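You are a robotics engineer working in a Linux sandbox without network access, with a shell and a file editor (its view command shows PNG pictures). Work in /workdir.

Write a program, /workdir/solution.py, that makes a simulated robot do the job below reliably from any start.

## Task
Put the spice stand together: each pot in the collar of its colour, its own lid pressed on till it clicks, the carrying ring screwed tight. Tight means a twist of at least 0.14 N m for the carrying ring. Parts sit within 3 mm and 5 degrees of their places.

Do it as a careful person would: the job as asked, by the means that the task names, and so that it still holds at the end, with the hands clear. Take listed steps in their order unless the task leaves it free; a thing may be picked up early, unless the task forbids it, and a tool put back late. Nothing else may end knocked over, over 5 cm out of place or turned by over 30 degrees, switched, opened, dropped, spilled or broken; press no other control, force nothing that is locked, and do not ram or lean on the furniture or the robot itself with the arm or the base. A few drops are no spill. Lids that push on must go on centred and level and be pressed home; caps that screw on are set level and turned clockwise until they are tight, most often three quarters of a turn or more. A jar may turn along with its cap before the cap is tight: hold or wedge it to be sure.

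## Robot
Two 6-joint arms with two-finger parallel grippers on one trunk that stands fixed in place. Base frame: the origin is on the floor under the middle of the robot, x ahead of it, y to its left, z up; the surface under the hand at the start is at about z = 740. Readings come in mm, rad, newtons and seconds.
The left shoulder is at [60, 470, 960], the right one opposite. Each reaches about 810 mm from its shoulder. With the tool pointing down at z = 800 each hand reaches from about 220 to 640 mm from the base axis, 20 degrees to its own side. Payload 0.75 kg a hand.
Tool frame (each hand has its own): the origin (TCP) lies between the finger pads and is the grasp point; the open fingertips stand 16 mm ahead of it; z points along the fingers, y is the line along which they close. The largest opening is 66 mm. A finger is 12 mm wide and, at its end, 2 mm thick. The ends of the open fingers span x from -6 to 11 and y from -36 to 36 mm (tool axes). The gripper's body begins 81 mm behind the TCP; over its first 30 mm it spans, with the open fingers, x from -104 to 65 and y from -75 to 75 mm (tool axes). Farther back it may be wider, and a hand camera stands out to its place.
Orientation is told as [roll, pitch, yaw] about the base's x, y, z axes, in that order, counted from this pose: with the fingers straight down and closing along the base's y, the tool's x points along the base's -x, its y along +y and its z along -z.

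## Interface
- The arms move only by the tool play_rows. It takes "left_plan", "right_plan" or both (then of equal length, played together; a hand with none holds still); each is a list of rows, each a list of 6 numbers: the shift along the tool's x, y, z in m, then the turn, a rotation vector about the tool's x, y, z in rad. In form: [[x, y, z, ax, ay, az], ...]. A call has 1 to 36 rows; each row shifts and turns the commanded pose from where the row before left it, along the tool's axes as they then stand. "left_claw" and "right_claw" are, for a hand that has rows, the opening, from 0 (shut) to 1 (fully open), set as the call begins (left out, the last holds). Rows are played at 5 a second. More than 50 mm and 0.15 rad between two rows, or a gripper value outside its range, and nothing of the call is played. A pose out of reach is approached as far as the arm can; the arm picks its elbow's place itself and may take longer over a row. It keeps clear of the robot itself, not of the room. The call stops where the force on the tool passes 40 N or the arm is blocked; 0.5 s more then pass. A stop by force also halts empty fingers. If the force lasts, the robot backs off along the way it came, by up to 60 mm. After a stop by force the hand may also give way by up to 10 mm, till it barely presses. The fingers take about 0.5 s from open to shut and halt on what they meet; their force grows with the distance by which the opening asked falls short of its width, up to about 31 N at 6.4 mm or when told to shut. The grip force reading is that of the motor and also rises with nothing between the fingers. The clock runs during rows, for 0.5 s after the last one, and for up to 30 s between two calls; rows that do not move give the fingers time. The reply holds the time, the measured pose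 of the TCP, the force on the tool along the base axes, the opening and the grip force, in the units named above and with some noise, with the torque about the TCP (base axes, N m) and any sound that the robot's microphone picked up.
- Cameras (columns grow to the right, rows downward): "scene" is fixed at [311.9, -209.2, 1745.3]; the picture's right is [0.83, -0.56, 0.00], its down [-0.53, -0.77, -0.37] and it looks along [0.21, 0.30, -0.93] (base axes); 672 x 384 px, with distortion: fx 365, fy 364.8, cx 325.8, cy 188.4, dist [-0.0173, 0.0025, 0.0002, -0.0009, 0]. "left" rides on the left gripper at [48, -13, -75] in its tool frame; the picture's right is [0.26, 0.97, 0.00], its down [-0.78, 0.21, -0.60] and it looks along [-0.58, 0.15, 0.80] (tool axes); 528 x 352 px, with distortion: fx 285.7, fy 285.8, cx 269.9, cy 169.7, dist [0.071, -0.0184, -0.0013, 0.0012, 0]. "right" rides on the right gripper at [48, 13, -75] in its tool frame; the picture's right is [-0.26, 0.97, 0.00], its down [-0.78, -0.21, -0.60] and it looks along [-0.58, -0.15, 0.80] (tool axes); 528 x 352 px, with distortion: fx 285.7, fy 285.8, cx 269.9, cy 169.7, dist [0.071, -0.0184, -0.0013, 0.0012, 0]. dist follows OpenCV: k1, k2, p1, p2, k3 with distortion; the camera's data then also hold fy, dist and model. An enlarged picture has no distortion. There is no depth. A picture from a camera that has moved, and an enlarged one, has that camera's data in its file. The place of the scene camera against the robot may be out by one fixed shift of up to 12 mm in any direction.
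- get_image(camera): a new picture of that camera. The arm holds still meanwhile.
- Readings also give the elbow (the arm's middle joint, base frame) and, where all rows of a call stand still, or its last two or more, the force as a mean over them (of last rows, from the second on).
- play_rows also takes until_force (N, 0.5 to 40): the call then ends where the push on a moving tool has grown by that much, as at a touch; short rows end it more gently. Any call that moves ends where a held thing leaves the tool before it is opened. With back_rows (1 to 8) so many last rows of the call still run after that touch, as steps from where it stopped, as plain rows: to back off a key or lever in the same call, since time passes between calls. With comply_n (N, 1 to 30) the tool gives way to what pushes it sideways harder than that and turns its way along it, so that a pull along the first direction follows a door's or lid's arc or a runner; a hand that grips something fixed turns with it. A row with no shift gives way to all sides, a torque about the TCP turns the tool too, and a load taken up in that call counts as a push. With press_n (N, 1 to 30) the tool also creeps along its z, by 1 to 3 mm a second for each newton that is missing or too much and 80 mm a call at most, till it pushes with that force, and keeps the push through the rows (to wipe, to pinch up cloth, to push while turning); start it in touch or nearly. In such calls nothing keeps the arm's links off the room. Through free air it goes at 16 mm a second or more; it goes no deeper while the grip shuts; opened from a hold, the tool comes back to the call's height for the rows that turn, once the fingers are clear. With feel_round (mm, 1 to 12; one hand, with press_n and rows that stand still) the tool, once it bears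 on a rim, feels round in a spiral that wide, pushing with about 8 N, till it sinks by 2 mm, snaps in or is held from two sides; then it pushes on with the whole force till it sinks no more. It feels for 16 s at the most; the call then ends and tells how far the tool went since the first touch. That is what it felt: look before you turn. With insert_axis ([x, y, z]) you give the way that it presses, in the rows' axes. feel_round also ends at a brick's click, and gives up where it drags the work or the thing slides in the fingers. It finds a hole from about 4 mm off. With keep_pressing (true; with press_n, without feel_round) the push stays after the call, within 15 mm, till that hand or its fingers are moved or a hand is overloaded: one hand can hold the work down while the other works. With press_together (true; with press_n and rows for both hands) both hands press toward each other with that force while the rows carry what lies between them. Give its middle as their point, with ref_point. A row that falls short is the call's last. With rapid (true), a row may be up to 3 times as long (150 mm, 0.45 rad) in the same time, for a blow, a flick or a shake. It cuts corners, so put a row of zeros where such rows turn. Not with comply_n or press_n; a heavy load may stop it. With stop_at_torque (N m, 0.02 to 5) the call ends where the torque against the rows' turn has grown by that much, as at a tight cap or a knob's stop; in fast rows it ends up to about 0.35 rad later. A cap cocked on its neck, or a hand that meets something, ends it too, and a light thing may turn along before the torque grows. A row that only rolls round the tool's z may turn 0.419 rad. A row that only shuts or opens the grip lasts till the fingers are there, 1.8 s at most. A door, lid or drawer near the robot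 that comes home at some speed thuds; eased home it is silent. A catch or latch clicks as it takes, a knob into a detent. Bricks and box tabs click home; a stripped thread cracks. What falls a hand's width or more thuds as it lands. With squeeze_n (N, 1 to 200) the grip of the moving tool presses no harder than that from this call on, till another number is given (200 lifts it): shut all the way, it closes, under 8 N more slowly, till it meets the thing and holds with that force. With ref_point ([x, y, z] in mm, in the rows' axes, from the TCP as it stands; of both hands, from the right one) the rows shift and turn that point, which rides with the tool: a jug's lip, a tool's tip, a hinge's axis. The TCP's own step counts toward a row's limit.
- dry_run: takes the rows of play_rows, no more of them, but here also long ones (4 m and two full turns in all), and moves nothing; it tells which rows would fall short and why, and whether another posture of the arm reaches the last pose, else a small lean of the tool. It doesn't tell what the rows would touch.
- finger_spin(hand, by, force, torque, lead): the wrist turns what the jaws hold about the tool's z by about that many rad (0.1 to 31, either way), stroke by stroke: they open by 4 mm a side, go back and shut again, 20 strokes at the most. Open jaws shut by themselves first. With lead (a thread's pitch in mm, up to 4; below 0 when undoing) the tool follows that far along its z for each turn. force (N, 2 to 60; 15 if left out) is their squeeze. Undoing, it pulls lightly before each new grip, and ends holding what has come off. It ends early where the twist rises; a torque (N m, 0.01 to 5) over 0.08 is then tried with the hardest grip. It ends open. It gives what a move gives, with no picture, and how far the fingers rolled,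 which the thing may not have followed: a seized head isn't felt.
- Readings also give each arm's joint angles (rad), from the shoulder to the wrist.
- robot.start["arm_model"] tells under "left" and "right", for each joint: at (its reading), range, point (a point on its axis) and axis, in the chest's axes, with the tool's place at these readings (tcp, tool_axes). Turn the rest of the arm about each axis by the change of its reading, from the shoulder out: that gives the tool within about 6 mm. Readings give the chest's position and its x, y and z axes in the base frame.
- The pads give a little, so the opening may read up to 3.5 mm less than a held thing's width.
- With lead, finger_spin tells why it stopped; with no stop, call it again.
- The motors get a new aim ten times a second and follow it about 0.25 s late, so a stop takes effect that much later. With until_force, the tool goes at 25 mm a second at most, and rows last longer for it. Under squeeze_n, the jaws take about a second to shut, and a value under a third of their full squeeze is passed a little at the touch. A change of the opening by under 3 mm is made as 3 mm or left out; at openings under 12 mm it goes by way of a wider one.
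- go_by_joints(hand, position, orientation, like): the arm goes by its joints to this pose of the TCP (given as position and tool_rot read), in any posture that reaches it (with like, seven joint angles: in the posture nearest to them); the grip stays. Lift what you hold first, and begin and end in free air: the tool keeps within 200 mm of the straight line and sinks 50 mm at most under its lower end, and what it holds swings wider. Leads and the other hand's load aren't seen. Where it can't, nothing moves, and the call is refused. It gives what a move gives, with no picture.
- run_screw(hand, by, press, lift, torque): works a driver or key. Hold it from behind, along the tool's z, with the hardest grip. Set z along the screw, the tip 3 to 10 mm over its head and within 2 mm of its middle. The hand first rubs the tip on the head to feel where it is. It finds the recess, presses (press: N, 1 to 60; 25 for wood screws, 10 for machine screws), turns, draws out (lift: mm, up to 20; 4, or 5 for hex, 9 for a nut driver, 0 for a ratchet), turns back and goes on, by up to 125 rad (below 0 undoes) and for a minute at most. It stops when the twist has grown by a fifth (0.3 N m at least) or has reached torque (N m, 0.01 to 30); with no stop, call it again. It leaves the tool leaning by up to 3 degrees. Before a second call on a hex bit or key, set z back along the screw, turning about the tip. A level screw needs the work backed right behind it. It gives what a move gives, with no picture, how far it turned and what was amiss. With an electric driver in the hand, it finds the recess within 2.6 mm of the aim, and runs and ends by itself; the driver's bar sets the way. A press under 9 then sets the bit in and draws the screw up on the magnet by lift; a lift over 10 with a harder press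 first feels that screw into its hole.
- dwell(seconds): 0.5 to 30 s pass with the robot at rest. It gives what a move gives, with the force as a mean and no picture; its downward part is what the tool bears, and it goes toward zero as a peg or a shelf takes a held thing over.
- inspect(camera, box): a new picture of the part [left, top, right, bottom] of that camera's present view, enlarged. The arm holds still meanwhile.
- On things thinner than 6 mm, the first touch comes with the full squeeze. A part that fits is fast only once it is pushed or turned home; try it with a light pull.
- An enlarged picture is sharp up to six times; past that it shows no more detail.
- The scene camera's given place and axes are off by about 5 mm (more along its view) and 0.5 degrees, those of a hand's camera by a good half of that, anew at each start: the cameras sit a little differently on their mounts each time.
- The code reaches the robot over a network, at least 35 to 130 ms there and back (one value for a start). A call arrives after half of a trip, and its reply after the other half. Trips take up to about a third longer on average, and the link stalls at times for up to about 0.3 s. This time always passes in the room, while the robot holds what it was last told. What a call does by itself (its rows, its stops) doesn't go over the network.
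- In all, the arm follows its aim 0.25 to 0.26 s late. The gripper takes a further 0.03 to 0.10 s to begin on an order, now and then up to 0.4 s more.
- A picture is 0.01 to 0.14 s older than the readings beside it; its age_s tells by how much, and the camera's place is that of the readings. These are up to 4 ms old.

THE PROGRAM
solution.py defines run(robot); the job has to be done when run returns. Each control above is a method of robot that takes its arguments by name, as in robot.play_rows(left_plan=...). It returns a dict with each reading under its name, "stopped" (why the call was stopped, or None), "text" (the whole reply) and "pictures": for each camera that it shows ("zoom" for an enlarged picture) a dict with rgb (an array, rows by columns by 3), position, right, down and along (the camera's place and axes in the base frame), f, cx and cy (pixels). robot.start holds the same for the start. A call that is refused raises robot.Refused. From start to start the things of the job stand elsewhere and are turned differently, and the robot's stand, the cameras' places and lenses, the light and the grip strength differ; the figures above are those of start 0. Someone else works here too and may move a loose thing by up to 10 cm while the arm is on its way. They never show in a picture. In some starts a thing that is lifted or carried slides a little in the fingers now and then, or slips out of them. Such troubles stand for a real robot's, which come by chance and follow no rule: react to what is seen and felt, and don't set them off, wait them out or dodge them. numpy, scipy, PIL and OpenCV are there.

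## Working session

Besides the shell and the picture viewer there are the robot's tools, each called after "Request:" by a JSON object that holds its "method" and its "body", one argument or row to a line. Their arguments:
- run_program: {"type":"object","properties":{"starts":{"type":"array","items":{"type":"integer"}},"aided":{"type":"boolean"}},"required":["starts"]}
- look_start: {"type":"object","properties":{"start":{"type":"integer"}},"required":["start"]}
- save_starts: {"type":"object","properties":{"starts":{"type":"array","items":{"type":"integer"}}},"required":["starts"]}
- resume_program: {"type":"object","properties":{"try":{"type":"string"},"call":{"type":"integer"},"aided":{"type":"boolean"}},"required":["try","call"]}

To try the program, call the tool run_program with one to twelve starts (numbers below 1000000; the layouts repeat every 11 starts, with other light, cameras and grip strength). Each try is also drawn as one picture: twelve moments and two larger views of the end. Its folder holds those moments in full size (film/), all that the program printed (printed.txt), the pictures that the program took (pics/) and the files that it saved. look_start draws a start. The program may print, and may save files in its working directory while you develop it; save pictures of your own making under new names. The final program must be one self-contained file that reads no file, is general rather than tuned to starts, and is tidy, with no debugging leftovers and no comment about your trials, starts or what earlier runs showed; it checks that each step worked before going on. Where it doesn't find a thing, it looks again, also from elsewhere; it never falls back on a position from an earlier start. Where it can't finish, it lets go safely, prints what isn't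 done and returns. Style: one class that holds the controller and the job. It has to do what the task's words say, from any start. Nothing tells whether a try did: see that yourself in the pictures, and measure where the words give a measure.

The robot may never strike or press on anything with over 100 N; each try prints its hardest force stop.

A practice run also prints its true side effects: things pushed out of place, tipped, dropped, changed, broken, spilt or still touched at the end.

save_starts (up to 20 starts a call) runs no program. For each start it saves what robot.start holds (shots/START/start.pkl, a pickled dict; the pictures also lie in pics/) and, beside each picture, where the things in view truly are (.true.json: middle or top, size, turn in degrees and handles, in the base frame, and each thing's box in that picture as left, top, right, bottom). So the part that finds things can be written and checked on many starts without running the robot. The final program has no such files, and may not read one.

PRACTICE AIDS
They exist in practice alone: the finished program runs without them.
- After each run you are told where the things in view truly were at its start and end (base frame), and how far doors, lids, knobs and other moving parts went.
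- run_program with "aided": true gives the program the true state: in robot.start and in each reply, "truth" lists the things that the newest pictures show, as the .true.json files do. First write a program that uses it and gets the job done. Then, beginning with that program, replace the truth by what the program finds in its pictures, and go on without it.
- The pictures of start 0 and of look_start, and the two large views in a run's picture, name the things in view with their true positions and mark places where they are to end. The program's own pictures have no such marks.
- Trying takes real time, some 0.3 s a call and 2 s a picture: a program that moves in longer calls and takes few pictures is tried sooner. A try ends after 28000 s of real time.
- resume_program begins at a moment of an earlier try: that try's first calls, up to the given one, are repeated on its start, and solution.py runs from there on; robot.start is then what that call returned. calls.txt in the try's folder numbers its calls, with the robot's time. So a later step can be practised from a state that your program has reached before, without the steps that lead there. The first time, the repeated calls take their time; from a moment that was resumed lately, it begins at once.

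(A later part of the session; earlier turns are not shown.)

```bash
cd /workdir; cat src/c_ctrl.py
```

```text
# ---------------------------------------------------------------- the controller and the job

TABLE_Z, BOARD_Z = 740.0, 750.0
LIFT = 65.0
NEAR_LOOK = shift(x=10, z=-50)
LEG_COST, MAKESHIFT_COST = 6.0, 50.0
CONTACT_FORCE = 11.0
RIMS = {"pot": 12.0, "lid": 6.0, "ring": 10.0}
WRIST_TURN = 2.85
TIGHT_READING = 0.33
LEAST_SCORE, GOOD_SCORE = 0.45, 0.6
WORKING_REACH = 566.0
MOST_FAILURES = 8
WORK_AREA = ((210, 780), (-540, 600))
SWEEP = [np.array([500.0, y, BOARD_Z]) for y in (110, 340, -110, -340)]

# Where a part is gripped, how wide it is there and how far to open; then, in degrees, how far the tool may lean
# about its closing line, how that line may be canted toward the part's axis, and the turns about that axis.
Grip = namedtuple("Grip", "at width opening leans cants spins", defaults=((0,), (0,)))
POT_GRIP = Grip((0, 0, 22), 48, 66, (0, 180))
WALL_GRIP = Grip((0, 23, 31), 0, 22, (0, 60))
END_GRIP = Grip((0, -12, 19), 38, 54, (0, 10), (90,))
KNOB_GRIP = Grip((0, 0, 20.5), 15, 36, (0, 50))
FLANGE_GRIP = Grip((0, 0, 6.5), 49, 60, (60, 180))
EDGE_GRIP = Grip((0, -17, 5.5), 11, 30, (0, 20), (70, 90, 110))
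STEM_GRIP = Grip((0, 0, 32), 9, 26, (40, 140), spins=(65, 78, 90, 102, 115))
ROLLED_STEM_GRIP = Grip((0, 0, 36), 9, 26, (50, 130), spins=(0, 20, 40, 52, 128, 140, 160))
LOOP_GRIP = Grip((0, 0, 77), 40, 62, (0, 0), spins=(90,))
LEANING_LOOP_GRIP = Grip((0, 0, 78), 40, 52, (5, 130), (-35, 0, 35), (90,))
FACE_GRIP = Grip((0, 0, 79), 4.5, 20, (0, 120))
TOP_GRIP = Grip((0, 0, 94.3), 6, 20, (0, 45), (90,))
FOOT_GRIP = Grip((0, 0, 3), 26, 38, (60, 180), spins=range(0, 180, 20))
WRENCH_GRIP = Grip((0, 0, 81), 4.5, 62, (0, 0))
STUD_GRIP = Grip((0, 0, 28), 6, 26, (0, 45))

# The grips with which ways are planned, the first being the one to fit the part with; the makeshift ones
# serve to get a part out of an awkward place.
GRIPS = {"pot": (POT_GRIP,), "lid": (KNOB_GRIP, FLANGE_GRIP), "ring": (LOOP_GRIP, STEM_GRIP), "stand": (STUD_GRIP,)}
MAKESHIFT_GRIPS = {"pot": (WALL_GRIP, END_GRIP), "lid": (EDGE_GRIP,), "stand": (),
                   "ring": (ROLLED_STEM_GRIP, LEANING_LOOP_GRIP, FACE_GRIP, TOP_GRIP, FOOT_GRIP)}

# The turns about its axis that leave a part's grips as they are, and the tilts (degrees) at which it may
# be let go on the way, each with the tilt that it then comes to rest at.
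SYMMETRY = {"pot": spins(24), "lid": spins(24), "ring": spins(2), "stand": spins(24)}
RELEASES = {"pot": ((0, 0), (30, 0), (90, 90)), "lid": ((0, 0), (35, 0), (55, 0), (134, 134)),
            "ring": ((0, 0), (95.4, 95.4))}

# The tilts at which a thing may be found, each with the step and the range of its turns (all in degrees);
# on top of the stand, a part may also be propped up at other tilts.
ATTITUDES = {"stand": ((0, 10, 90),), "pot": ((0, 1, 1), (22, 60, 360), (90, 20, 360), (180, 1, 1)),
             "lid": ((0, 1, 1), (22, 60, 360), (134, 30, 360)), "ring": ((0, 30, 180), (95.4, 8, 360))}
PROPPED = {"pot": ((45, 30, 360), (68, 20, 360), (112, 20, 360)),
           "lid": ((45, 30, 360), (68, 30, 360), (90, 20, 360), (112, 30, 360), (157, 60, 360), (180, 1, 1)),
           "ring": ((20, 15, 360), (40, 10, 360), (65, 8, 360), (125, 8, 360))}


@lru_cache
def grasp_poses(grip):
    """A grip's tool poses in the part's frame; the fingertips pass the gripped point by 3 mm."""
    leans = [lean for lean in range(-175, 181, 5) if grip.leans[0] <= abs(lean) <= grip.leans[1]]
    pinch = (FINGERTIP - 3 * UP) * (grip is not WRENCH_GRIP, 1, 1)
    return np.array([turn(z=spin * DEG) @ shift(*grip.at) @ turn(x=cant * DEG) @ turn(y=lean * DEG) @ FINGERS_DOWN
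                     @ shift(*-pinch) for spin, cant, lean in product(grip.spins, grip.cants, leans)])


def resting(shape, point, attitude):
    """The pose in which a shape in this attitude touches a level surface on the near side of a point."""
    corners = carry(attitude, shape.hull)
    return shift(*(point - (corners[:, 0].max(), carry(attitude, shape.middle)[1], corners[:, 2].min()))) @ attitude


def attitudes(tilts, yaw=0.0):
    return [turn(z=yaw + (spin - (span - step) / 2) * DEG) @ turn(x=tilt * DEG)
            for tilt, step, span in tilts for spin in range(0, span, step)]


def grid(pitch):
    """Points at the board's height all over the work area."""
    return np.array(list(product(*(np.arange(low, high + 1, pitch) for low, high in WORK_AREA), [BOARD_Z])))


def cheapest(options):
    """The option of least cost, or None if all costs are infinite."""
    return min((option for option in options if np.isfinite(option.cost)), key=lambda option: option.cost, default=None)


class SpiceStandJob:
    def __init__(self, robot):
        self.robot, self.reading = robot, robot.start
        self.lens = {camera: make_view(camera, picture) for camera, picture in robot.start["pictures"].items()}
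        self.told_mount = {hand: inv(self.told_tool(hand)) @ self.lens[hand].told for hand in HANDS}
        self.aim = {hand: self.joints(hand) for hand in HANDS}
        self.way = {hand: np.ones(6) for hand in HANDS}
        self.lead = {hand: np.array([[-3, -43, -9, -3, -3, -3], [3, -6, 3, 3, 3, 3]]) / 1000 for hand in HANDS}
        self.held, self.unknowns, self.sounds = {}, [], ""
        self.spread = np.zeros((0, 0))
        self.offsets = {hand: self.unknown(np.array([1, 1.5, 1.5, 3, 3, 1]) * DEG, angles=np.zeros(6)) for hand in HANDS}
        self.base = {hand: self.unknown([4, 4, 2] + [0.1 * DEG] * 3) for hand in HANDS}
        self.mount = {hand: self.unknown([3, 3, 7] + [0.35 * DEG] * 3) for hand in HANDS}
        self.mount["scene"] = self.unknown([9, 9, 14] + [0.5 * DEG] * 3)
        self.last_looked = {hand: self.joints(hand) for hand in HANDS}
        self.stand, *self.parts = [self.add_thing(shape) for shape in [STAND] + [POT] * 4 + [LID] * 4 + [RING]]
        self.home, self.back_line, self.collar_colours, self.mirages = None, WORK_AREA[0][1], None, []

    # ------------------------------------------------------------ where things truly are

    def unknown(self, doubt, **fields):
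        """Adds six unknowns to the filter: the errors of a pose, or of an arm's joint readings."""
        first = len(self.spread)
        self.spread = np.pad(self.spread, (0, 6))
        entry = SimpleNamespace(**{"pose": np.eye(4), "pivot": ORIGIN, "angles": None, **fields}, rows=slice(first, first + 6))
        self.unknowns.append(entry)
        self.doubt(entry, doubt)
        return entry

    def doubt(self, entry, doubt):
        self.spread[entry.rows, :] = self.spread[:, entry.rows] = 0
        self.loosen(entry, doubt)

    def loosen(self, entry, doubt):
        self.spread[entry.rows, entry.rows] += np.diag(np.square(doubt))

    def add_thing(self, shape):
        """A thing is `found` once its pose is roughly known, and `checked` once a hand's camera has seen it there.

        A part is `fast` once it has been pushed or turned home, and has a `seat` once it was seen to sit there.
        """
        return self.unknown(np.zeros(6), shape=shape, kind=shape.name, pivot=shape.middle, found=False, checked=False,
                            colour=None, tints=np.zeros((len(shape.paints), 4)), fast=False, seat=None, failures=0)

    def suppose(self, thing, pose):
        """Starts a thing's pose afresh; one that is nearly upright is taken to stand level."""
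        if thing is self.stand:
            thing.pose = shift(*pose[:2, 3], BOARD_Z) @ turn(z=heading(pose[:3, 0]))
            self.doubt(thing, [40, 40, 0.3, 0.001, 0.001, 0.3])
        elif tilt_of(pose) < LEVEL:
            thing.pose = levelled(pose, thing.pivot)
            self.doubt(thing, [40, 40, 8, 0.004, 0.004, 0.3])
        else:
            thing.pose = pose
            self.doubt(thing, [40, 40, 8, 0.3, 0.3, 0.3])

    def joints(self, hand):
        return np.delete(self.reading[hand + "_joint angles"], 2) * JOINT_SIGN[hand]

    def told_tool(self, hand):
        return pose_from_reading(self.reading[hand + "_position"], self.reading[hand + "_tool_rot"])

    def corrected(self, hand, told):
        q = self.joints(hand)
        return self.base[hand].pose @ forward(hand, q + self.offsets[hand].angles) @ inv(forward(hand, q)) @ told

    def tool(self, hand):
        return self.corrected(hand, self.told_tool(hand))

    def camera_pose(self, view):
        told = view.told if view.camera == "scene" else self.corrected(view.camera, view.told)
        return told @ self.mount[view.camera].pose

    def camera_now(self, camera):
        return self.camera_pose(self.lens[camera]) if camera == "scene" else self.tool(camera) @ self.camera_on_hand(camera)

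    def camera_on_hand(self, hand):
        return self.told_mount[hand] @ self.mount[hand].pose

    def solve(self, hand, tool):
        """The joint readings at which the tool truly has this pose."""
        return inverse(hand, inv(self.base[hand].pose) @ tool) - self.offsets[hand].angles

    def filter_update(self, residual, information, gate=np.inf):
        """An iterated Kalman step; residual() gives the misfit and its slopes against the unknowns.

        Returns False, and changes nothing, if the misfit is more than `gate` standard deviations.
        """
        total = np.zeros(len(self.spread))
        for iteration in range(3):
            misfit, blocks = residual()
            slopes = np.zeros((6, len(total)))
            for entry, block in blocks:
                slopes[:, entry.rows] = block
            weight = information @ inv(np.eye(6) + slopes @ self.spread @ slopes.T @ information)
            if iteration == 0:
                self.surprise = np.sqrt(abs(misfit @ weight @ misfit))
                if self.surprise > gate:
                    return False
            gain = self.spread @ slopes.T @ weight
            step = -gain @ (misfit - slopes @ total) - total
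            total += step
            for entry in self.unknowns:
                if entry.angles is None:
                    entry.pose = nudge(entry.pose, step[entry.rows], entry.pivot)
                else:
                    entry.angles = entry.angles + step[entry.rows]
        self.spread = self.spread - gain @ slopes @ self.spread
        self.spread = (self.spread + self.spread.T) / 2
        return True

    def learn(self, view, thing, fit):
        """Takes in a sighting of a resting thing, which may have moved; False if the sighting makes no sense."""
        hand, mount = view.camera, self.mount[view.camera]
        if hand in HANDS:
            travel = min(1.0, np.sqrt(norm(self.joints(hand) - self.last_looked[hand])))
            self.loosen(self.base[hand], travel * np.array([0.5] * 3 + [0] * 3))
            self.loosen(self.offsets[hand], travel * np.array([0.02, 0.05, 0.05, 0.08, 0.08, 0.03]) * DEG)
            self.last_looked[hand] = self.joints(hand)

        def lever(arm):
            return np.block([[np.eye(3), np.cross(arm, np.eye(3))], [np.zeros((3, 3)), np.eye(3)]])

        def residual():
            camera = self.camera_pose(view)
            point, axes = carry(camera @ fit.seen, thing.pivot), np.kron(np.eye(2), camera[:3, :3])
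            blocks = [(thing, -np.eye(6)), (mount, axes @ lever(carry(fit.seen, thing.pivot)))]
            if hand in HANDS:
                blocks += [(self.base[hand], lever(point)),
                           (self.offsets[hand], jacobian(hand, self.joints(hand) + self.offsets[hand].angles, point))]
            return difference(camera @ fit.seen, thing.pose, thing.pivot), blocks

        distance, ray = norm(carry(fit.seen, thing.pivot)), unit(carry(fit.seen, thing.pivot))
        floor = np.diag([0.15 ** 2] * 3 + [(0.25 / thing.shape.size) ** 2] * 3)
        floor[:3, :3] += np.outer(ray, ray) * (0.2 * distance / thing.shape.size) ** 2
        information = fit.information @ inv(np.eye(6) + floor @ fit.information)
        axes = np.kron(np.eye(2), self.camera_pose(view)[:3, :3])
        information = axes @ information @ axes.T
        sensible = self.filter_update(residual, information, gate=7)
        if not sensible:
            self.suppose(thing, self.camera_pose(view) @ fit.seen)
            sensible = self.filter_update(residual, information, gate=10)
        self.ride()
        return sensible

    def ride(self):
        """Keeps the parts that are in their seats with the stand."""
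        for thing in self.seated():
            thing.pose = self.stand.pose @ thing.seat

    def seated(self):
        return [thing for thing in self.parts if thing.seat is not None]

    def loose(self):
        return [thing for thing in self.parts if thing.seat is None]

    def standing_about(self):
        """The parts that rest at a known place."""
        return [thing for thing in self.parts if thing.found and all(hold.thing is not thing for hold in self.held.values())]

    def learn_mount(self, hand, fit):
        mount, point = self.mount[hand], carry(fit.seen, FINGERTIP)

        def residual():
            block = np.zeros((6, 6))
            block[:3] = np.hstack([np.eye(3), np.cross(point, np.eye(3))])
            misfit = carry(mount.pose, point) - carry(inv(self.told_mount[hand]), FINGERTIP)
            return np.r_[misfit, ORIGIN], [(mount, block)]

        self.filter_update(residual, np.diag([0.3 ** -2, 0.3 ** -2, 0.6 ** -2, 0, 0, 0]))

    # ------------------------------------------------------------ moving

    def call(self, control, **arguments):
        reply = getattr(self.robot, control)(**arguments)
        if "left_position" in reply:
            self.reading = reply
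        self.sounds += reply["text"]
        return reply

    def play(self, hand, rows, opening=None, **options):
        """Plays rows, in several calls if need be; False if the arm was stopped."""
        if opening is not None:
            options[hand + "_claw"] = float(np.clip(opening / FULL_OPENING, 0, 1))
        for first in range(0, len(rows), 36):
            reply = self.call("play_rows", **{hand + "_plan": np.array(rows[first:first + 36], float).tolist()}, **options)
            if reply["stopped"]:
                self.aim[hand] = self.joints(hand)
                return False
            if "out of reach" in reply["text"]:
                self.anchor(hand)
                return False
        return True

    def wait(self, hand, rows=3, **options):
        return self.play(hand, np.zeros((rows, 6)), **options)

    def drive(self, hand, aims, pace=40.0, rest=1, **options):
        """Takes the motors' aim through these joint angles at `pace` mm a row or less."""
        path = [self.aim[hand]]
        for end in aims:
            fine = np.linspace(path[-1], end, 2 + int(np.abs(end - path[-1]).max() / 0.05))
            steps = np.array([difference(forward(hand, b), forward(hand, a)) for a, b in zip(fine[:-1], fine[1:])])
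            rows = np.max([norm(steps[:, :3], axis=1) / pace, norm(steps[:, 3:], axis=1) / 0.135,
                           np.abs(np.diff(fine, axis=0)).max(axis=1) / 0.2], axis=0) + 1e-9
            marks = np.linspace(0, rows.sum(), int(rows.sum()) + 2)[1:]
            path += list(np.column_stack([np.interp(marks, np.r_[0, rows.cumsum()], angles) for angles in fine.T]))
        poses = [forward(hand, q) for q in path]
        moves = [inv(a) @ b for a, b in zip(poses[:-1], poses[1:])] + [np.eye(4)] * rest
        self.aim[hand] = aims[-1]
        return self.play(hand, [np.r_[move[:3, 3] / 1000, rotation_vector(move)] for move in moves], **options)

    def leading(self, hand, q):
        """The aim that brings the joints to q against their friction, given the way each is going."""
        return q + np.where(self.way[hand] > 0, self.lead[hand][1], self.lead[hand][0])

    def follow(self, hand, path, free=True, **options):
        """Moves through joint angles; a move through free air also updates the leads."""
        before, aims = self.joints(hand), []
        turned, last = np.zeros(6, bool), before
        for q in path:
            way = np.where(np.abs(q - last) > 0.002, np.sign(q - last), self.way[hand])
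            turned |= way != self.way[hand]
            slack = way != self.way[hand]
            self.way[hand] = way
            if slack[1:3].any() and np.abs(q - last).max() > 0.02:
                aims.append(self.leading(hand, last))
            aims.append(self.leading(hand, q))
            last = q
        done = self.drive(hand, aims, **options)
        if done and free and not self.touching(hand):
            self.learn_leads(hand, last, turned & (np.abs(last - before).max() < 0.1))
        return done

    def learn_leads(self, hand, wanted, one_sided):
        if np.abs(wanted - self.joints(hand)).max() > 0.07:
            return self.anchor(hand)
        error, lead = 0.6 * np.clip(wanted - self.joints(hand), -0.02, 0.02), self.lead[hand]
        for side, way in enumerate((-1, 1)):
            lead[side] += error * np.where(self.way[hand] == way, 1, np.where(one_sided, 0.3, 1))
        overlap = np.maximum(lead[0] - lead[1], 0) / 2
        lead += np.outer([-1, 1], overlap)

    def anchor(self, hand):
        """Sets the motors' aim to where the arm is, so that it is known again."""
        self.aim[hand] = self.joints(hand) + self.lead[hand].mean(axis=0)
        pose = forward(hand, self.aim[hand])
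        with suppress(self.robot.Refused):
            self.call("go_by_joints", hand=hand, position=pose[:3, 3].tolist(), orientation=rpy_of(pose),
                      like=np.insert(self.aim[hand] * JOINT_SIGN[hand], 2, 0).tolist())

    def glide(self, hand, goal, **options):
        """Moves the tool in a straight line."""
        start = self.tool(hand)
        step = difference(goal, start)
        count = int(max(norm(step[:3]) / 20, norm(step[3:]) / 0.1)) + 1
        path = [self.solve(hand, nudge(start, step * (k + 1) / count)) for k in range(count)]
        path = np.unwrap([self.joints(hand)] + [q for q in path if np.isfinite(q).all()], axis=0)[1:]
        return len(path) > 0 and self.follow(hand, list(path), **options)

    def edge_over(self, hand, step, rows=1, **options):
        """Shifts the motors' aim by a small step in base axes, whatever the tool rests on."""
        aim = forward(hand, self.aim[hand])
        moved = inverse(hand, shift(*step) @ aim)
        return np.isfinite(moved).all() and self.drive(hand, [moved], max(norm(step) / rows, 0.1) + 0.01, **options)

    def press(self, hand, newtons, aside=(0, 0)):
        """Leans on what the tool rests on by so much more, straight down, by winding up the soft joints."""
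        levers = jacobian(hand, self.joints(hand), carry(self.told_tool(hand), FINGERTIP))
        step = np.linalg.lstsq(levers, np.r_[aside, np.zeros(4)], rcond=1e-4)[0]
        return self.drive(hand, [self.aim[hand] + step - newtons * levers[2] / 1000 / JOINT_STIFFNESS], 4)

    def settle(self, hand, goal, within=0.7, height=2.5, point=FINGERTIP):
        """Brings a point of the tool right over its goal, making do with less the longer it takes."""
        for leeway in (1, 1, 1.1, 1.25, 1.4, 1.6, 1.8, 2, 2.3, 2.6):
            miss = difference(goal, self.tool(hand), point) / leeway
            if self.touching(hand) and miss[2] < 0:
                break
            if abs(miss[2]) > height or norm(miss[:2]) > 3 or norm(miss[3:]) > 2 * DEG:
                self.glide(hand, shift(z=-0.3 * height * np.sign(miss[2])) @ goal, pace=8)
            elif norm(miss[:2]) > within:
                self.edge_over(hand, np.r_[miss[:2] * leeway, 0])
            else:
                return True
        return False

    def opening(self, hand):
        return self.reading[hand + "_grip_width"]

    def borne(self, hand):
        """The force with which the tool is held up."""
        return self.reading[hand + "_wrist_force"][2]

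    def touching(self, hand):
        return self.borne(hand) > CONTACT_FORCE

    # ------------------------------------------------------------ looking

    def view(self, camera, box=None):
        """An undistorted picture of a part of the camera's view, or of all of it."""
        box = np.r_[0, 0, self.lens[camera].size] if box is None else box
        reply = self.call("inspect", camera=camera, box=[int(side) for side in box])
        return make_view(camera, reply["pictures"]["zoom"])

    def view_of(self, camera, point, radius):
        """An enlarged picture of what lies within `radius` of a point, as far as the camera takes it in."""
        lens = self.lens[camera]
        local = carry(inv(self.camera_now(camera)), point)
        share = 2 * radius * lens.f * norm(local) / max(local[2], 1) ** 2 / lens.size[1]
        half = lens.size / 2 * np.clip(share, 1 / 6, 1)
        pixel = np.clip(project(lens, local), half, lens.size - half)
        return self.view(camera, np.r_[pixel - half, pixel + half])

    def cover(self, view, thing):
        """Notes what may stand between the camera and this thing."""
        hand, to_camera = view.camera, inv(self.camera_pose(view))
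        if hand in HANDS:
            to_hand = inv(self.camera_on_hand(hand))
            view.covers = [(carry(to_hand, corners), 0) for corners in finger_corners(self.opening(hand))]
        if thing is not self.stand:
            view.known = known_edges(view, self.stand.shape, to_camera @ self.stand.pose)
            view.screen = self.stand.shape, inv(to_camera @ self.stand.pose)
        others = [(other.shape, other.pose) for other in self.standing_about()
                  if other is not thing and (other.seat is None or other.kind == "ring")]
        others += [(hold.thing.shape, self.tool(holder) @ hold.pose) for holder, hold in self.held.items()]
        for shape, pose in others:
            corners = carry(to_camera @ pose, shape.hull)
            if corners[:, 2].min() > 10:
                view.covers.append((corners, norm(corners.mean(axis=0))))

    def sight(self, camera, thing, reach, others=(), thorough=False):
        """Looks for a resting thing within `reach` of its supposed pose or of other poses, and learns from it.

        A thorough look tries every attitude if those give no good fit, and asks more of a fit in the stand's clutter.
        """
        shape = thing.shape
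        view = self.view_of(camera, carry(thing.pose, thing.pivot), shape.size + reach)
        self.cover(view, thing)
        pose = self.camera_pose(view)
        guesses = inv(pose) @ [thing.pose, *others]
        fits = search(view, shape, guesses, reach, 0.6 * reach, 1.5 if thing is self.stand else 1.0)
        if thorough and strongest(fits, pose).score < GOOD_SCORE:
            fits += hunt(view, shape, carry(guesses[0], shape.middle), reach)
        fit = strongest([fit for fit in fits if not self.taken(thing, carry(pose @ fit.seen, shape.middle))], pose)
        self.trace(view, thing, fit)
        if fit is None or fit.score < LEAST_SCORE + 0.1 * (thorough and self.on_stand(thing)) or not self.learn(view, thing, fit):
            return False
        if shape.paints:
            thing.tints += tints(view, shape, fit.seen)
        return True

    def taken(self, thing, middle):
        """Whether another part is known to be where this one's middle seems to be."""
        return thing is not self.stand and any(
            norm(middle - carry(other.pose, other.pivot)) < (30 if other.shape is thing.shape else 12)
            for other in self.standing_about() if other is not thing and other.checked)

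    def sight_held(self, hand):
        """Finds how the held thing sits in the fingers, if it shows clearly enough."""
        grip, to_camera = self.held[hand], inv(self.camera_on_hand(hand))
        shape = grip.thing.shape
        view = self.view(hand)
        view.covers = [(carry(to_camera, corners), 0) for corners in finger_corners(self.opening(hand))]
        pinch = carry(inv(grip.pose), FINGERTIP)
        guesses = [to_camera @ nudge(grip.pose, np.array([0, 0, 0, 0, tip * DEG, 0]), pinch) for tip in (0, -6, 6, -14, 14)]
        fit = strongest(search(view, shape, guesses, 8, 6, 0.75), self.camera_now(hand))
        if fit.score < GOOD_SCORE:
            others = [to_camera @ nudge(grip.pose, np.array([0, 0, 0, 0, tip * DEG, 0]), pinch) for tip in range(-60, 61, 6)]
            fit = strongest([fit] + search(view, shape, others, 16, 12, keep=20), self.camera_now(hand))
        self.trace(view, grip.thing, fit)
        if fit.score > LEAST_SCORE + 0.02 * min(norm(difference(fit.seen, guesses[0], shape.middle)[:3]), 6):
            grip.pose = inv(to_camera) @ fit.seen

    def calibrate_mount(self, hand):
        view = self.view(hand)
        fit = fit_fingers(view, inv(self.camera_on_hand(hand)), self.opening(hand))
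        self.trace(view, None, fit)
        if fit.score > 0.4:
            self.learn_mount(hand, fit)
        return fit.score > 0.4

    def trace(self, view, thing, fit):
        pass
```

```bash
cd /workdir; cat src/d_plan.py
```

```text
    # ------------------------------------------------------------ planning

    def obstacles(self, *skip):
        """Upright cylinders (x, y, radius, top) round all resting things but those in `skip`."""
        x, y, z = self.stand.pose[:3, 3]
        cylinders = [(x, y, 91, z + COLLAR_FLOOR), (x, y, 15, z + BOSS_TOP)]
        cylinders += [(cx, cy, 28, top) for cx, cy, top in carry(self.stand.pose, [(*at, COLLAR_TOP) for at in COLLARS])]
        for thing in [self.stand] + self.standing_about():
            if any(thing is other for other in skip):
                continue
            corners, middle = carry(thing.pose, thing.shape.hull), carry(thing.pose, thing.pivot)
            radius = 4 if thing is self.stand else norm((corners - middle)[:, :2], axis=1).max()
            if thing.kind == "lid" and tilt_of(thing.pose) < 5 * DEG:
                cylinders += [(*middle[:2], radius, thing.pose[2, 3] + 10), (*middle[:2], 7.5, corners[:, 2].max())]
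            else:
                cylinders.append((*middle[:2], radius, corners[:, 2].max()))
        return np.array(cylinders)

    def clearance(self, points, obstacles):
        """The least distance from a list of points to the obstacles, the leaflet and the robot's base plate."""
        x, y, z = np.moveaxis(points, -1, 0)
        room = np.minimum(self.back_line + 0.5 * (z - TABLE_Z) - x, np.maximum(x - PLATE_FRONT, z - PLATE_TOP))
        for cx, cy, radius, top in obstacles:
            room = np.minimum(room, np.maximum(np.hypot(x - cx, y - cy) - radius, z - top))
        return room.min(axis=-1)

    def strain(self, hand, tools):
        """How near to its joints' limits the arm comes at each pose; infinite beyond them."""
        q = self.solve(hand, tools)
        margin = np.minimum(q - JOINT_LOW, JOINT_HIGH - q) / (0.15, 0.15, 0.25, 0.8, 0.6, 0.6)
        strain = 2 * np.square(np.maximum(1 - margin, 0)).sum(axis=-1) + 0.05 * np.abs(q[..., [3, 5]]).sum(axis=-1)
        return np.where((margin >= 0).all(axis=-1), strain, np.inf)

    def pose_costs(self, hand, tools, opening, obstacles, floor):
        """The cost of working at each tool pose; infinite where the hand has no room or no way in."""
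        costs = np.full(tools.shape[:-2], np.inf)
        usable = (tools[..., 2, 2] < -np.cos(53 * DEG)) & (np.abs(tools[..., 2, 1]) < 0.5)
        tools = tools[usable]
        strain = np.max([self.strain(hand, way) for way in (tools, tools @ NEAR_LOOK, shift(z=LIFT) @ tools)], axis=0)
        usable[usable], tools, strain = np.isfinite(strain), tools[np.isfinite(strain)], strain[np.isfinite(strain)]
        points = carry(tools, hand_points(opening))
        room = np.min([self.clearance(points, obstacles), self.clearance(points - 25 * tools[:, None, :3, 2], obstacles),
                       points[:, 24:, 2].min(axis=1) - max(floor, BOARD_Z), 8 * (points[:, :8, 2].min(axis=1) - floor + 1)],
                      axis=0)
        tilt, glance = np.pi - tilt_of(tools), np.pi - tilt_of(tools @ self.told_mount[hand])
        cost = strain + (tilt / (25 * DEG)) ** 2 + (glance / (55 * DEG)) ** 2 + 8 * tools[:, 2, 1] ** 2
        costs[usable] = np.where(room < 0, np.inf, cost + 4 * np.maximum(1 - room / 14, 0) ** 2)
        return costs

    def berth(self, thing, poses, grips, extra=0.0, is_seat=False, skip=()):
        """A place where a thing can rest, in any of these poses, with the cost of each hand's grasps there."""
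        berth = SimpleNamespace(poses=poses, is_seat=is_seat, extra=extra, onward=0.0 if is_seat else np.inf,
                                obstacles=self.obstacles(thing, *skip), floor=carry(poses[0], thing.shape.hull)[:, 2].min())
        berth.costs = {(hand, grip): self.pose_costs(hand, poses[:, None] @ grasp_poses(grip), grip.opening, berth.obstacles,
                                                     berth.floor) for hand, grip in product(HANDS, grips)}
        return berth

    def seat_of(self, thing):
        """Where a part belongs, in the stand's frame."""
        if thing.kind == "ring":
            return shift(z=BOSS_TOP)
        if thing.kind == "lid" and self.pot_under(thing):
            return shift(*self.pot_under(thing)[0].seat[:2, 3], COLLAR_FLOOR + LID_SEAT)
        return shift(*COLLARS[self.collar_colours.index(thing.colour)], COLLAR_FLOOR + LID_SEAT * (thing.kind == "lid"))

    def pot_under(self, thing):
        """A list of the seated pot of this thing's colour, if there is one."""
        return [other for other in self.seated() if other.kind == "pot" and other.colour == thing.colour]

    def free_spots(self, thing):
        """Clear spots on the table just in front of the board: one in the middle and one to each side."""
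        obstacles, spots = self.obstacles(thing), []
        for middle in (0, 110, -140):
            row = [np.array([self.home[0, 3] - 188, middle + y, TABLE_Z]) for y in (0, 35, -35, 70, -70)]
            spots += [spot for spot in row
                      if self.clearance(spot[None] - (thing.shape.size, 0, 0), obstacles) > thing.shape.size + 15][:1]
        return spots

    def berths(self, thing):
        """A part's seat and the places where it may be put down on the way, each with the cost from there on."""
        grips = GRIPS[thing.kind]
        berths = [self.berth(thing, self.stand.pose @ self.seat_of(thing) @ spins(24), grips[:1], is_seat=True,
                             skip=self.pot_under(thing) + [self.stand])]
        for spot in self.free_spots(thing):
            upright = self.berth(thing, resting(thing.shape, spot, np.eye(4)) @ spins(24), grips)
            upright.ends_as = upright
            berths.append(upright)
            for tilt, final_tilt in RELEASES[thing.kind][1:] if thing.kind == "ring" or tilt_of(thing.pose) > 45 * DEG else ():
                for attitude in attitudes([(tilt, 30, 360)], 15 * DEG):
                    poses = resting(thing.shape, spot, attitude) @ SYMMETRY[thing.kind]
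                    berths.append(self.berth(thing, poses, grips, 3 + (tilt - final_tilt) / 10))
                    berths[-1].ends_as = berths[-1] if final_tilt else upright
        for _ in range(3):
            onward = self.onward_costs(berths)
            for berth in berths[1:]:
                legs = [(costs.min(axis=0) + onward[key]).min() for key, costs in berth.ends_as.costs.items()]
                berth.onward = LEG_COST + berth.extra + min(legs)
        return berths

    @staticmethod
    def onward_costs(berths):
        """For each hand and grasp, the cost of the best way on once the part is held like that."""
        onward = {}
        for berth in berths:
            for key, costs in berth.costs.items():
                onward[key] = np.minimum(onward.get(key, np.inf), costs.min(axis=0) + berth.onward)
        return onward

    def best_grasp(self, thing, hands=HANDS):
        """The grasp with which the best way to the thing's seat begins, or else a makeshift one, or None."""
        variants, options = SYMMETRY[thing.kind], []
        onward = {} if thing is self.stand else self.onward_costs(self.berths(thing))
        source = self.berth(thing, thing.pose @ variants, GRIPS[thing.kind] + MAKESHIFT_GRIPS[thing.kind])
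        for (hand, grip), costs in source.costs.items():
            costs = costs + np.minimum(onward.get((hand, grip), np.inf), MAKESHIFT_COST)
            variant, grasp = np.unravel_index(costs.argmin(), costs.shape)
            if hand in hands:
                options.append(SimpleNamespace(cost=costs.min(), hand=hand, grip=grip,
                                               local=variants[variant] @ grasp_poses(grip)[grasp]))
        return cheapest(options)

    def best_placing(self, hand, aside=False):
        """Where and in which pose the held thing is best put next, or None; `aside` rules out its seat."""
        hold, options = self.held[hand], []
        for berth in self.berths(hold.thing)[aside:]:
            if (hand, hold.grip) in berth.costs:
                costs = self.pose_costs(hand, berth.poses @ inv(hold.pose), hold.grip.opening, berth.obstacles, berth.floor)
                options.append(SimpleNamespace(cost=costs.min() + berth.onward, pose=berth.poses[costs.argmin()],
                                               is_seat=berth.is_seat))
        return cheapest(options) or cheapest(self.makeshift_placing(hand, spot) for spot in self.free_spots(hold.thing))

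    def makeshift_placing(self, hand, spot):
        """The way to lay the held thing on the table from which it has the least far to tip over."""
        hold = self.held[hand]
        tools = [turn(z=heading(spot - SHOULDER[hand])) @ turn(y=-tilt * DEG) @ FINGERS_DOWN @ roll
                 for tilt in range(0, 41, 10) for roll in spins(12)]
        poses = np.array([resting(hold.thing.shape, spot, tool @ hold.pose) for tool in tools])
        falls = np.min([np.abs(tilt_of(poses) / DEG - rest) for _, rest in RELEASES[hold.thing.kind]], axis=0)
        costs = falls / 5 + self.pose_costs(hand, poses @ inv(hold.pose), hold.grip.opening, self.obstacles(), TABLE_Z - 3)
        return SimpleNamespace(cost=costs.min(), pose=poses[costs.argmin()], is_seat=False)

    def travel(self, hand, tool):
        """Goes to a pose through free air, higher up where something is in the way."""
        start, goal = self.joints(hand), self.solve(hand, tool)
        if not np.isfinite(goal).all():
            return False
        points = hand_points(self.opening(hand))
        if hand in self.held:
            points = np.vstack([points, carry(self.held[hand].pose, self.held[hand].thing.shape.hull)])
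        obstacles, base, offsets = self.obstacles(), self.base[hand].pose, self.offsets[hand].angles

        def room(a, b):
            clouds = carry(np.array([base @ forward(hand, q + offsets) for q in np.linspace(a, b, 25)]), points)
            return np.minimum(self.clearance(clouds, obstacles), clouds[..., 2].min(axis=1) - BOARD_Z)

        def raised(q, by):
            return np.clip(q + by * np.array([0, -1.4, 0.6, 0, 0.8, 0]), JOINT_LOW, JOINT_HIGH) if by else q

        direct = room(start, goal)
        if direct.min() > min(18, direct[0] - 1, direct[-1] - 1):
            return self.follow(hand, [goal], rest=2)
        rise = next((by for by in (0.05, 0.1, 0.2, 0.3) if room(raised(start, by), raised(goal, by)).min() > 18), 0.4)
        return self.follow(hand, [raised(start, rise), raised(goal, rise), goal], rest=2)

    def face(self, hand, point, distance, swing=0.0, roll=0.0):
        """Takes the hand to where its camera has a good view of a point."""
        choices = np.array(list(product((1, 1.2, 1.5, 1.9), np.arange(0, 46, 5) * DEG)))
        tools = np.array([gaze(hand, point, distance * far, tilt, swing, roll) for far, tilt in choices])
        points = carry(tools, hand_points(FULL_OPENING))
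        room = np.minimum(self.clearance(points, self.obstacles()), points[..., 2].min(axis=1) - BOARD_Z - 20)
        costs = np.where(room > 25, self.strain(hand, tools) + 6 * choices[:, 0] + ((choices[:, 1] - 0.15) / 0.45) ** 2, np.inf)
        return np.isfinite(costs.min()) and self.travel(hand, tools[costs.argmin()])

    def park(self, hand):
        """Takes the hand aside, out of the scene camera's view of the board."""
        tool = shift(*(SHOULDER[hand] + (280, 0, 20))) @ FINGERS_DOWN
        if np.abs(self.solve(hand, tool) - self.joints(hand)).max() > 0.15:
            self.travel(hand, tool)

    def take_turn(self, hand):
        """Makes room for a hand to work, and opens it."""
        self.park(HANDS[hand == "left"])
        if self.opening(hand) < FULL_OPENING - 2:
            self.wait(hand, 1, opening=FULL_OPENING)

    def calibrate(self, hand):
        """Learns the errors of an arm and its camera from its own fingers and three views of the stand."""
        self.take_turn(hand)
        seen = 0
        for swing, roll in ((0, 0), (-30, -25), (30, 25)):
            if self.face(hand, carry(self.stand.pose, self.stand.pivot), 230, swing * DEG, roll * DEG):
                if not seen:
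                    self.calibrate_mount(hand)
                tips = () if seen else tipped(STAND, self.stand.pose, 4 * DEG)
                seen += self.sight(hand, self.stand, 15 if seen else 40, tips)
        return seen >= 2

    # ------------------------------------------------------------ handling

    def locate(self, camera, thing, reach=30.0):
        """Looks for a thing that may have moved, turned or tipped."""
        self.suppose(thing, thing.pose)
        if thing is self.stand:
            return self.sight(camera, thing, reach, [thing.pose @ turn(z=spin * DEG) for spin in range(-40, 41, 10) if spin])
        rest = levelled(thing.pose, thing.pivot) if tilt_of(thing.pose) < 35 * DEG else thing.pose
        others = tipped(thing.shape, rest, 10 * DEG) + tipped(thing.shape, rest, 22 * DEG)[1:]
        return self.sight(camera, thing, reach, others, thorough=True)

    def visit(self, hand, thing, looks=2):
        """Has a good look at a thing, from other sides too if it doesn't show from the first."""
        self.take_turn(hand)
        swings = np.roll((0, 30, -30, 55, -55), -max(thing.failures - 1, 0))[:looks + (looks > 1 and self.on_stand(thing))]
        thing.checked = any(self.face(hand, carry(thing.pose, thing.pivot), 190, swing * DEG, swing * DEG)
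                            and self.locate(hand, thing) for swing in swings)
        if not thing.checked:
            self.missed(thing)
        return thing.checked

    def missed(self, thing):
        """Notes that a thing is not where it seemed to be."""
        thing.checked = False
        self.mirages.append((thing.shape, carry(thing.pose, thing.pivot)))

    def grip(self, thing, hands=HANDS):
        """Looks at a thing from afar and from near and shuts the fingers on it; returns the grasp, or None."""
        grasp = self.best_grasp(thing, hands)
        if grasp is None:
            return None
        hand = grasp.hand
        grasp = self.best_grasp(thing, [hand]) if self.visit(hand, thing) else None
        if grasp is None:
            return None
        self.wait(hand, 1, opening=grasp.grip.opening)
        if not (self.travel(hand, thing.pose @ grasp.local @ NEAR_LOOK) and (self.sight(hand, thing, 8) or thing.failures > 1)):
            return None
        tool = thing.pose @ grasp.local
        self.settle(hand, tool @ shift(z=-28), 2.5, 5)
        self.settle(hand, tool, 1.2, 1.5)
        self.wait(hand, 5, opening=0)
        if not 0.45 * grasp.grip.width <= self.opening(hand) < grasp.grip.width + 3.5:
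            self.let_go(hand, grasp.grip.opening)
            self.missed(thing)
            return None
        return grasp

    def take(self, thing):
        """Grips a part; returns the hand that has it, or None."""
        grasp = self.grip(thing)
        if grasp is None:
            return None
        in_hand = inv(self.tool(grasp.hand)) @ thing.pose
        in_hand = shift(y=-carry(in_hand, grasp.grip.at)[1]) @ in_hand
        self.held[grasp.hand] = SimpleNamespace(thing=thing, pose=in_hand, grip=grasp.grip)
        return grasp.hand

    def lift(self, hand):
        self.glide(hand, shift(z=LIFT) @ self.tool(hand), pace=20)
        return self.check_hold(hand)

    def check_hold(self, hand):
        """Whether the part is still in the fingers; if so, looks how it sits there."""
        if self.holding(hand):
            self.sight_held(hand)
        return self.holding(hand)

    def holding(self, hand):
        return self.opening(hand) >= 0.45 * self.held[hand].grip.width

    def let_go(self, hand, opening=None):
        """Opens the fingers and draws them back."""
        if hand in self.held:
            hold = self.held.pop(hand)
            self.suppose(hold.thing, self.tool(hand) @ hold.pose)
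            opening = hold.grip.opening
        if self.touching(hand):
            self.anchor(hand)
        self.wait(hand, 4, opening=opening)
        tool = self.tool(hand)
        self.glide(hand, tool @ shift(z=-25), pace=15, rest=0)
        self.glide(hand, tool @ NEAR_LOOK)

    def put_down(self, hand, pose):
        """Sets the held part down on the table."""
        hold = self.held[hand]
        if not (self.travel(hand, shift(z=LIFT) @ pose @ inv(hold.pose)) and self.holding(hand)):
            return False
        self.glide(hand, shift(z=20) @ pose @ inv(hold.pose))
        if not self.check_hold(hand):
            return False
        goal = pose @ inv(hold.pose)
        self.settle(hand, shift(z=7) @ goal, 3, 3)
        if not self.touching(hand):
            self.glide(hand, shift(z=-2) @ goal, free=False, pace=4, rest=2)
        self.let_go(hand)
        hold.thing.checked = self.locate(hand, hold.thing, 12) or self.visit(hand, hold.thing)
        return hold.thing.checked

    def unload(self):
        """Empties the hands after a step has failed: what is still held is put down, what fell is lost."""
        for hand, hold in list(self.held.items()):
            if self.holding(hand):
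                height = BOARD_Z + 100 - carry(self.tool(hand) @ hold.pose, hold.thing.shape.hull)[:, 2].min()
                self.glide(hand, shift(z=max(height, 0)) @ self.tool(hand), pace=20)
                placing = self.best_placing(hand, aside=True)
                if placing:
                    self.put_down(hand, placing.pose)
            if hand in self.held:
                if self.holding(hand):
                    self.glide(hand, shift(z=-110) @ self.tool(hand), free=False, pace=5, until_force=10)
                self.let_go(hand)
                hold.thing.checked = False
```

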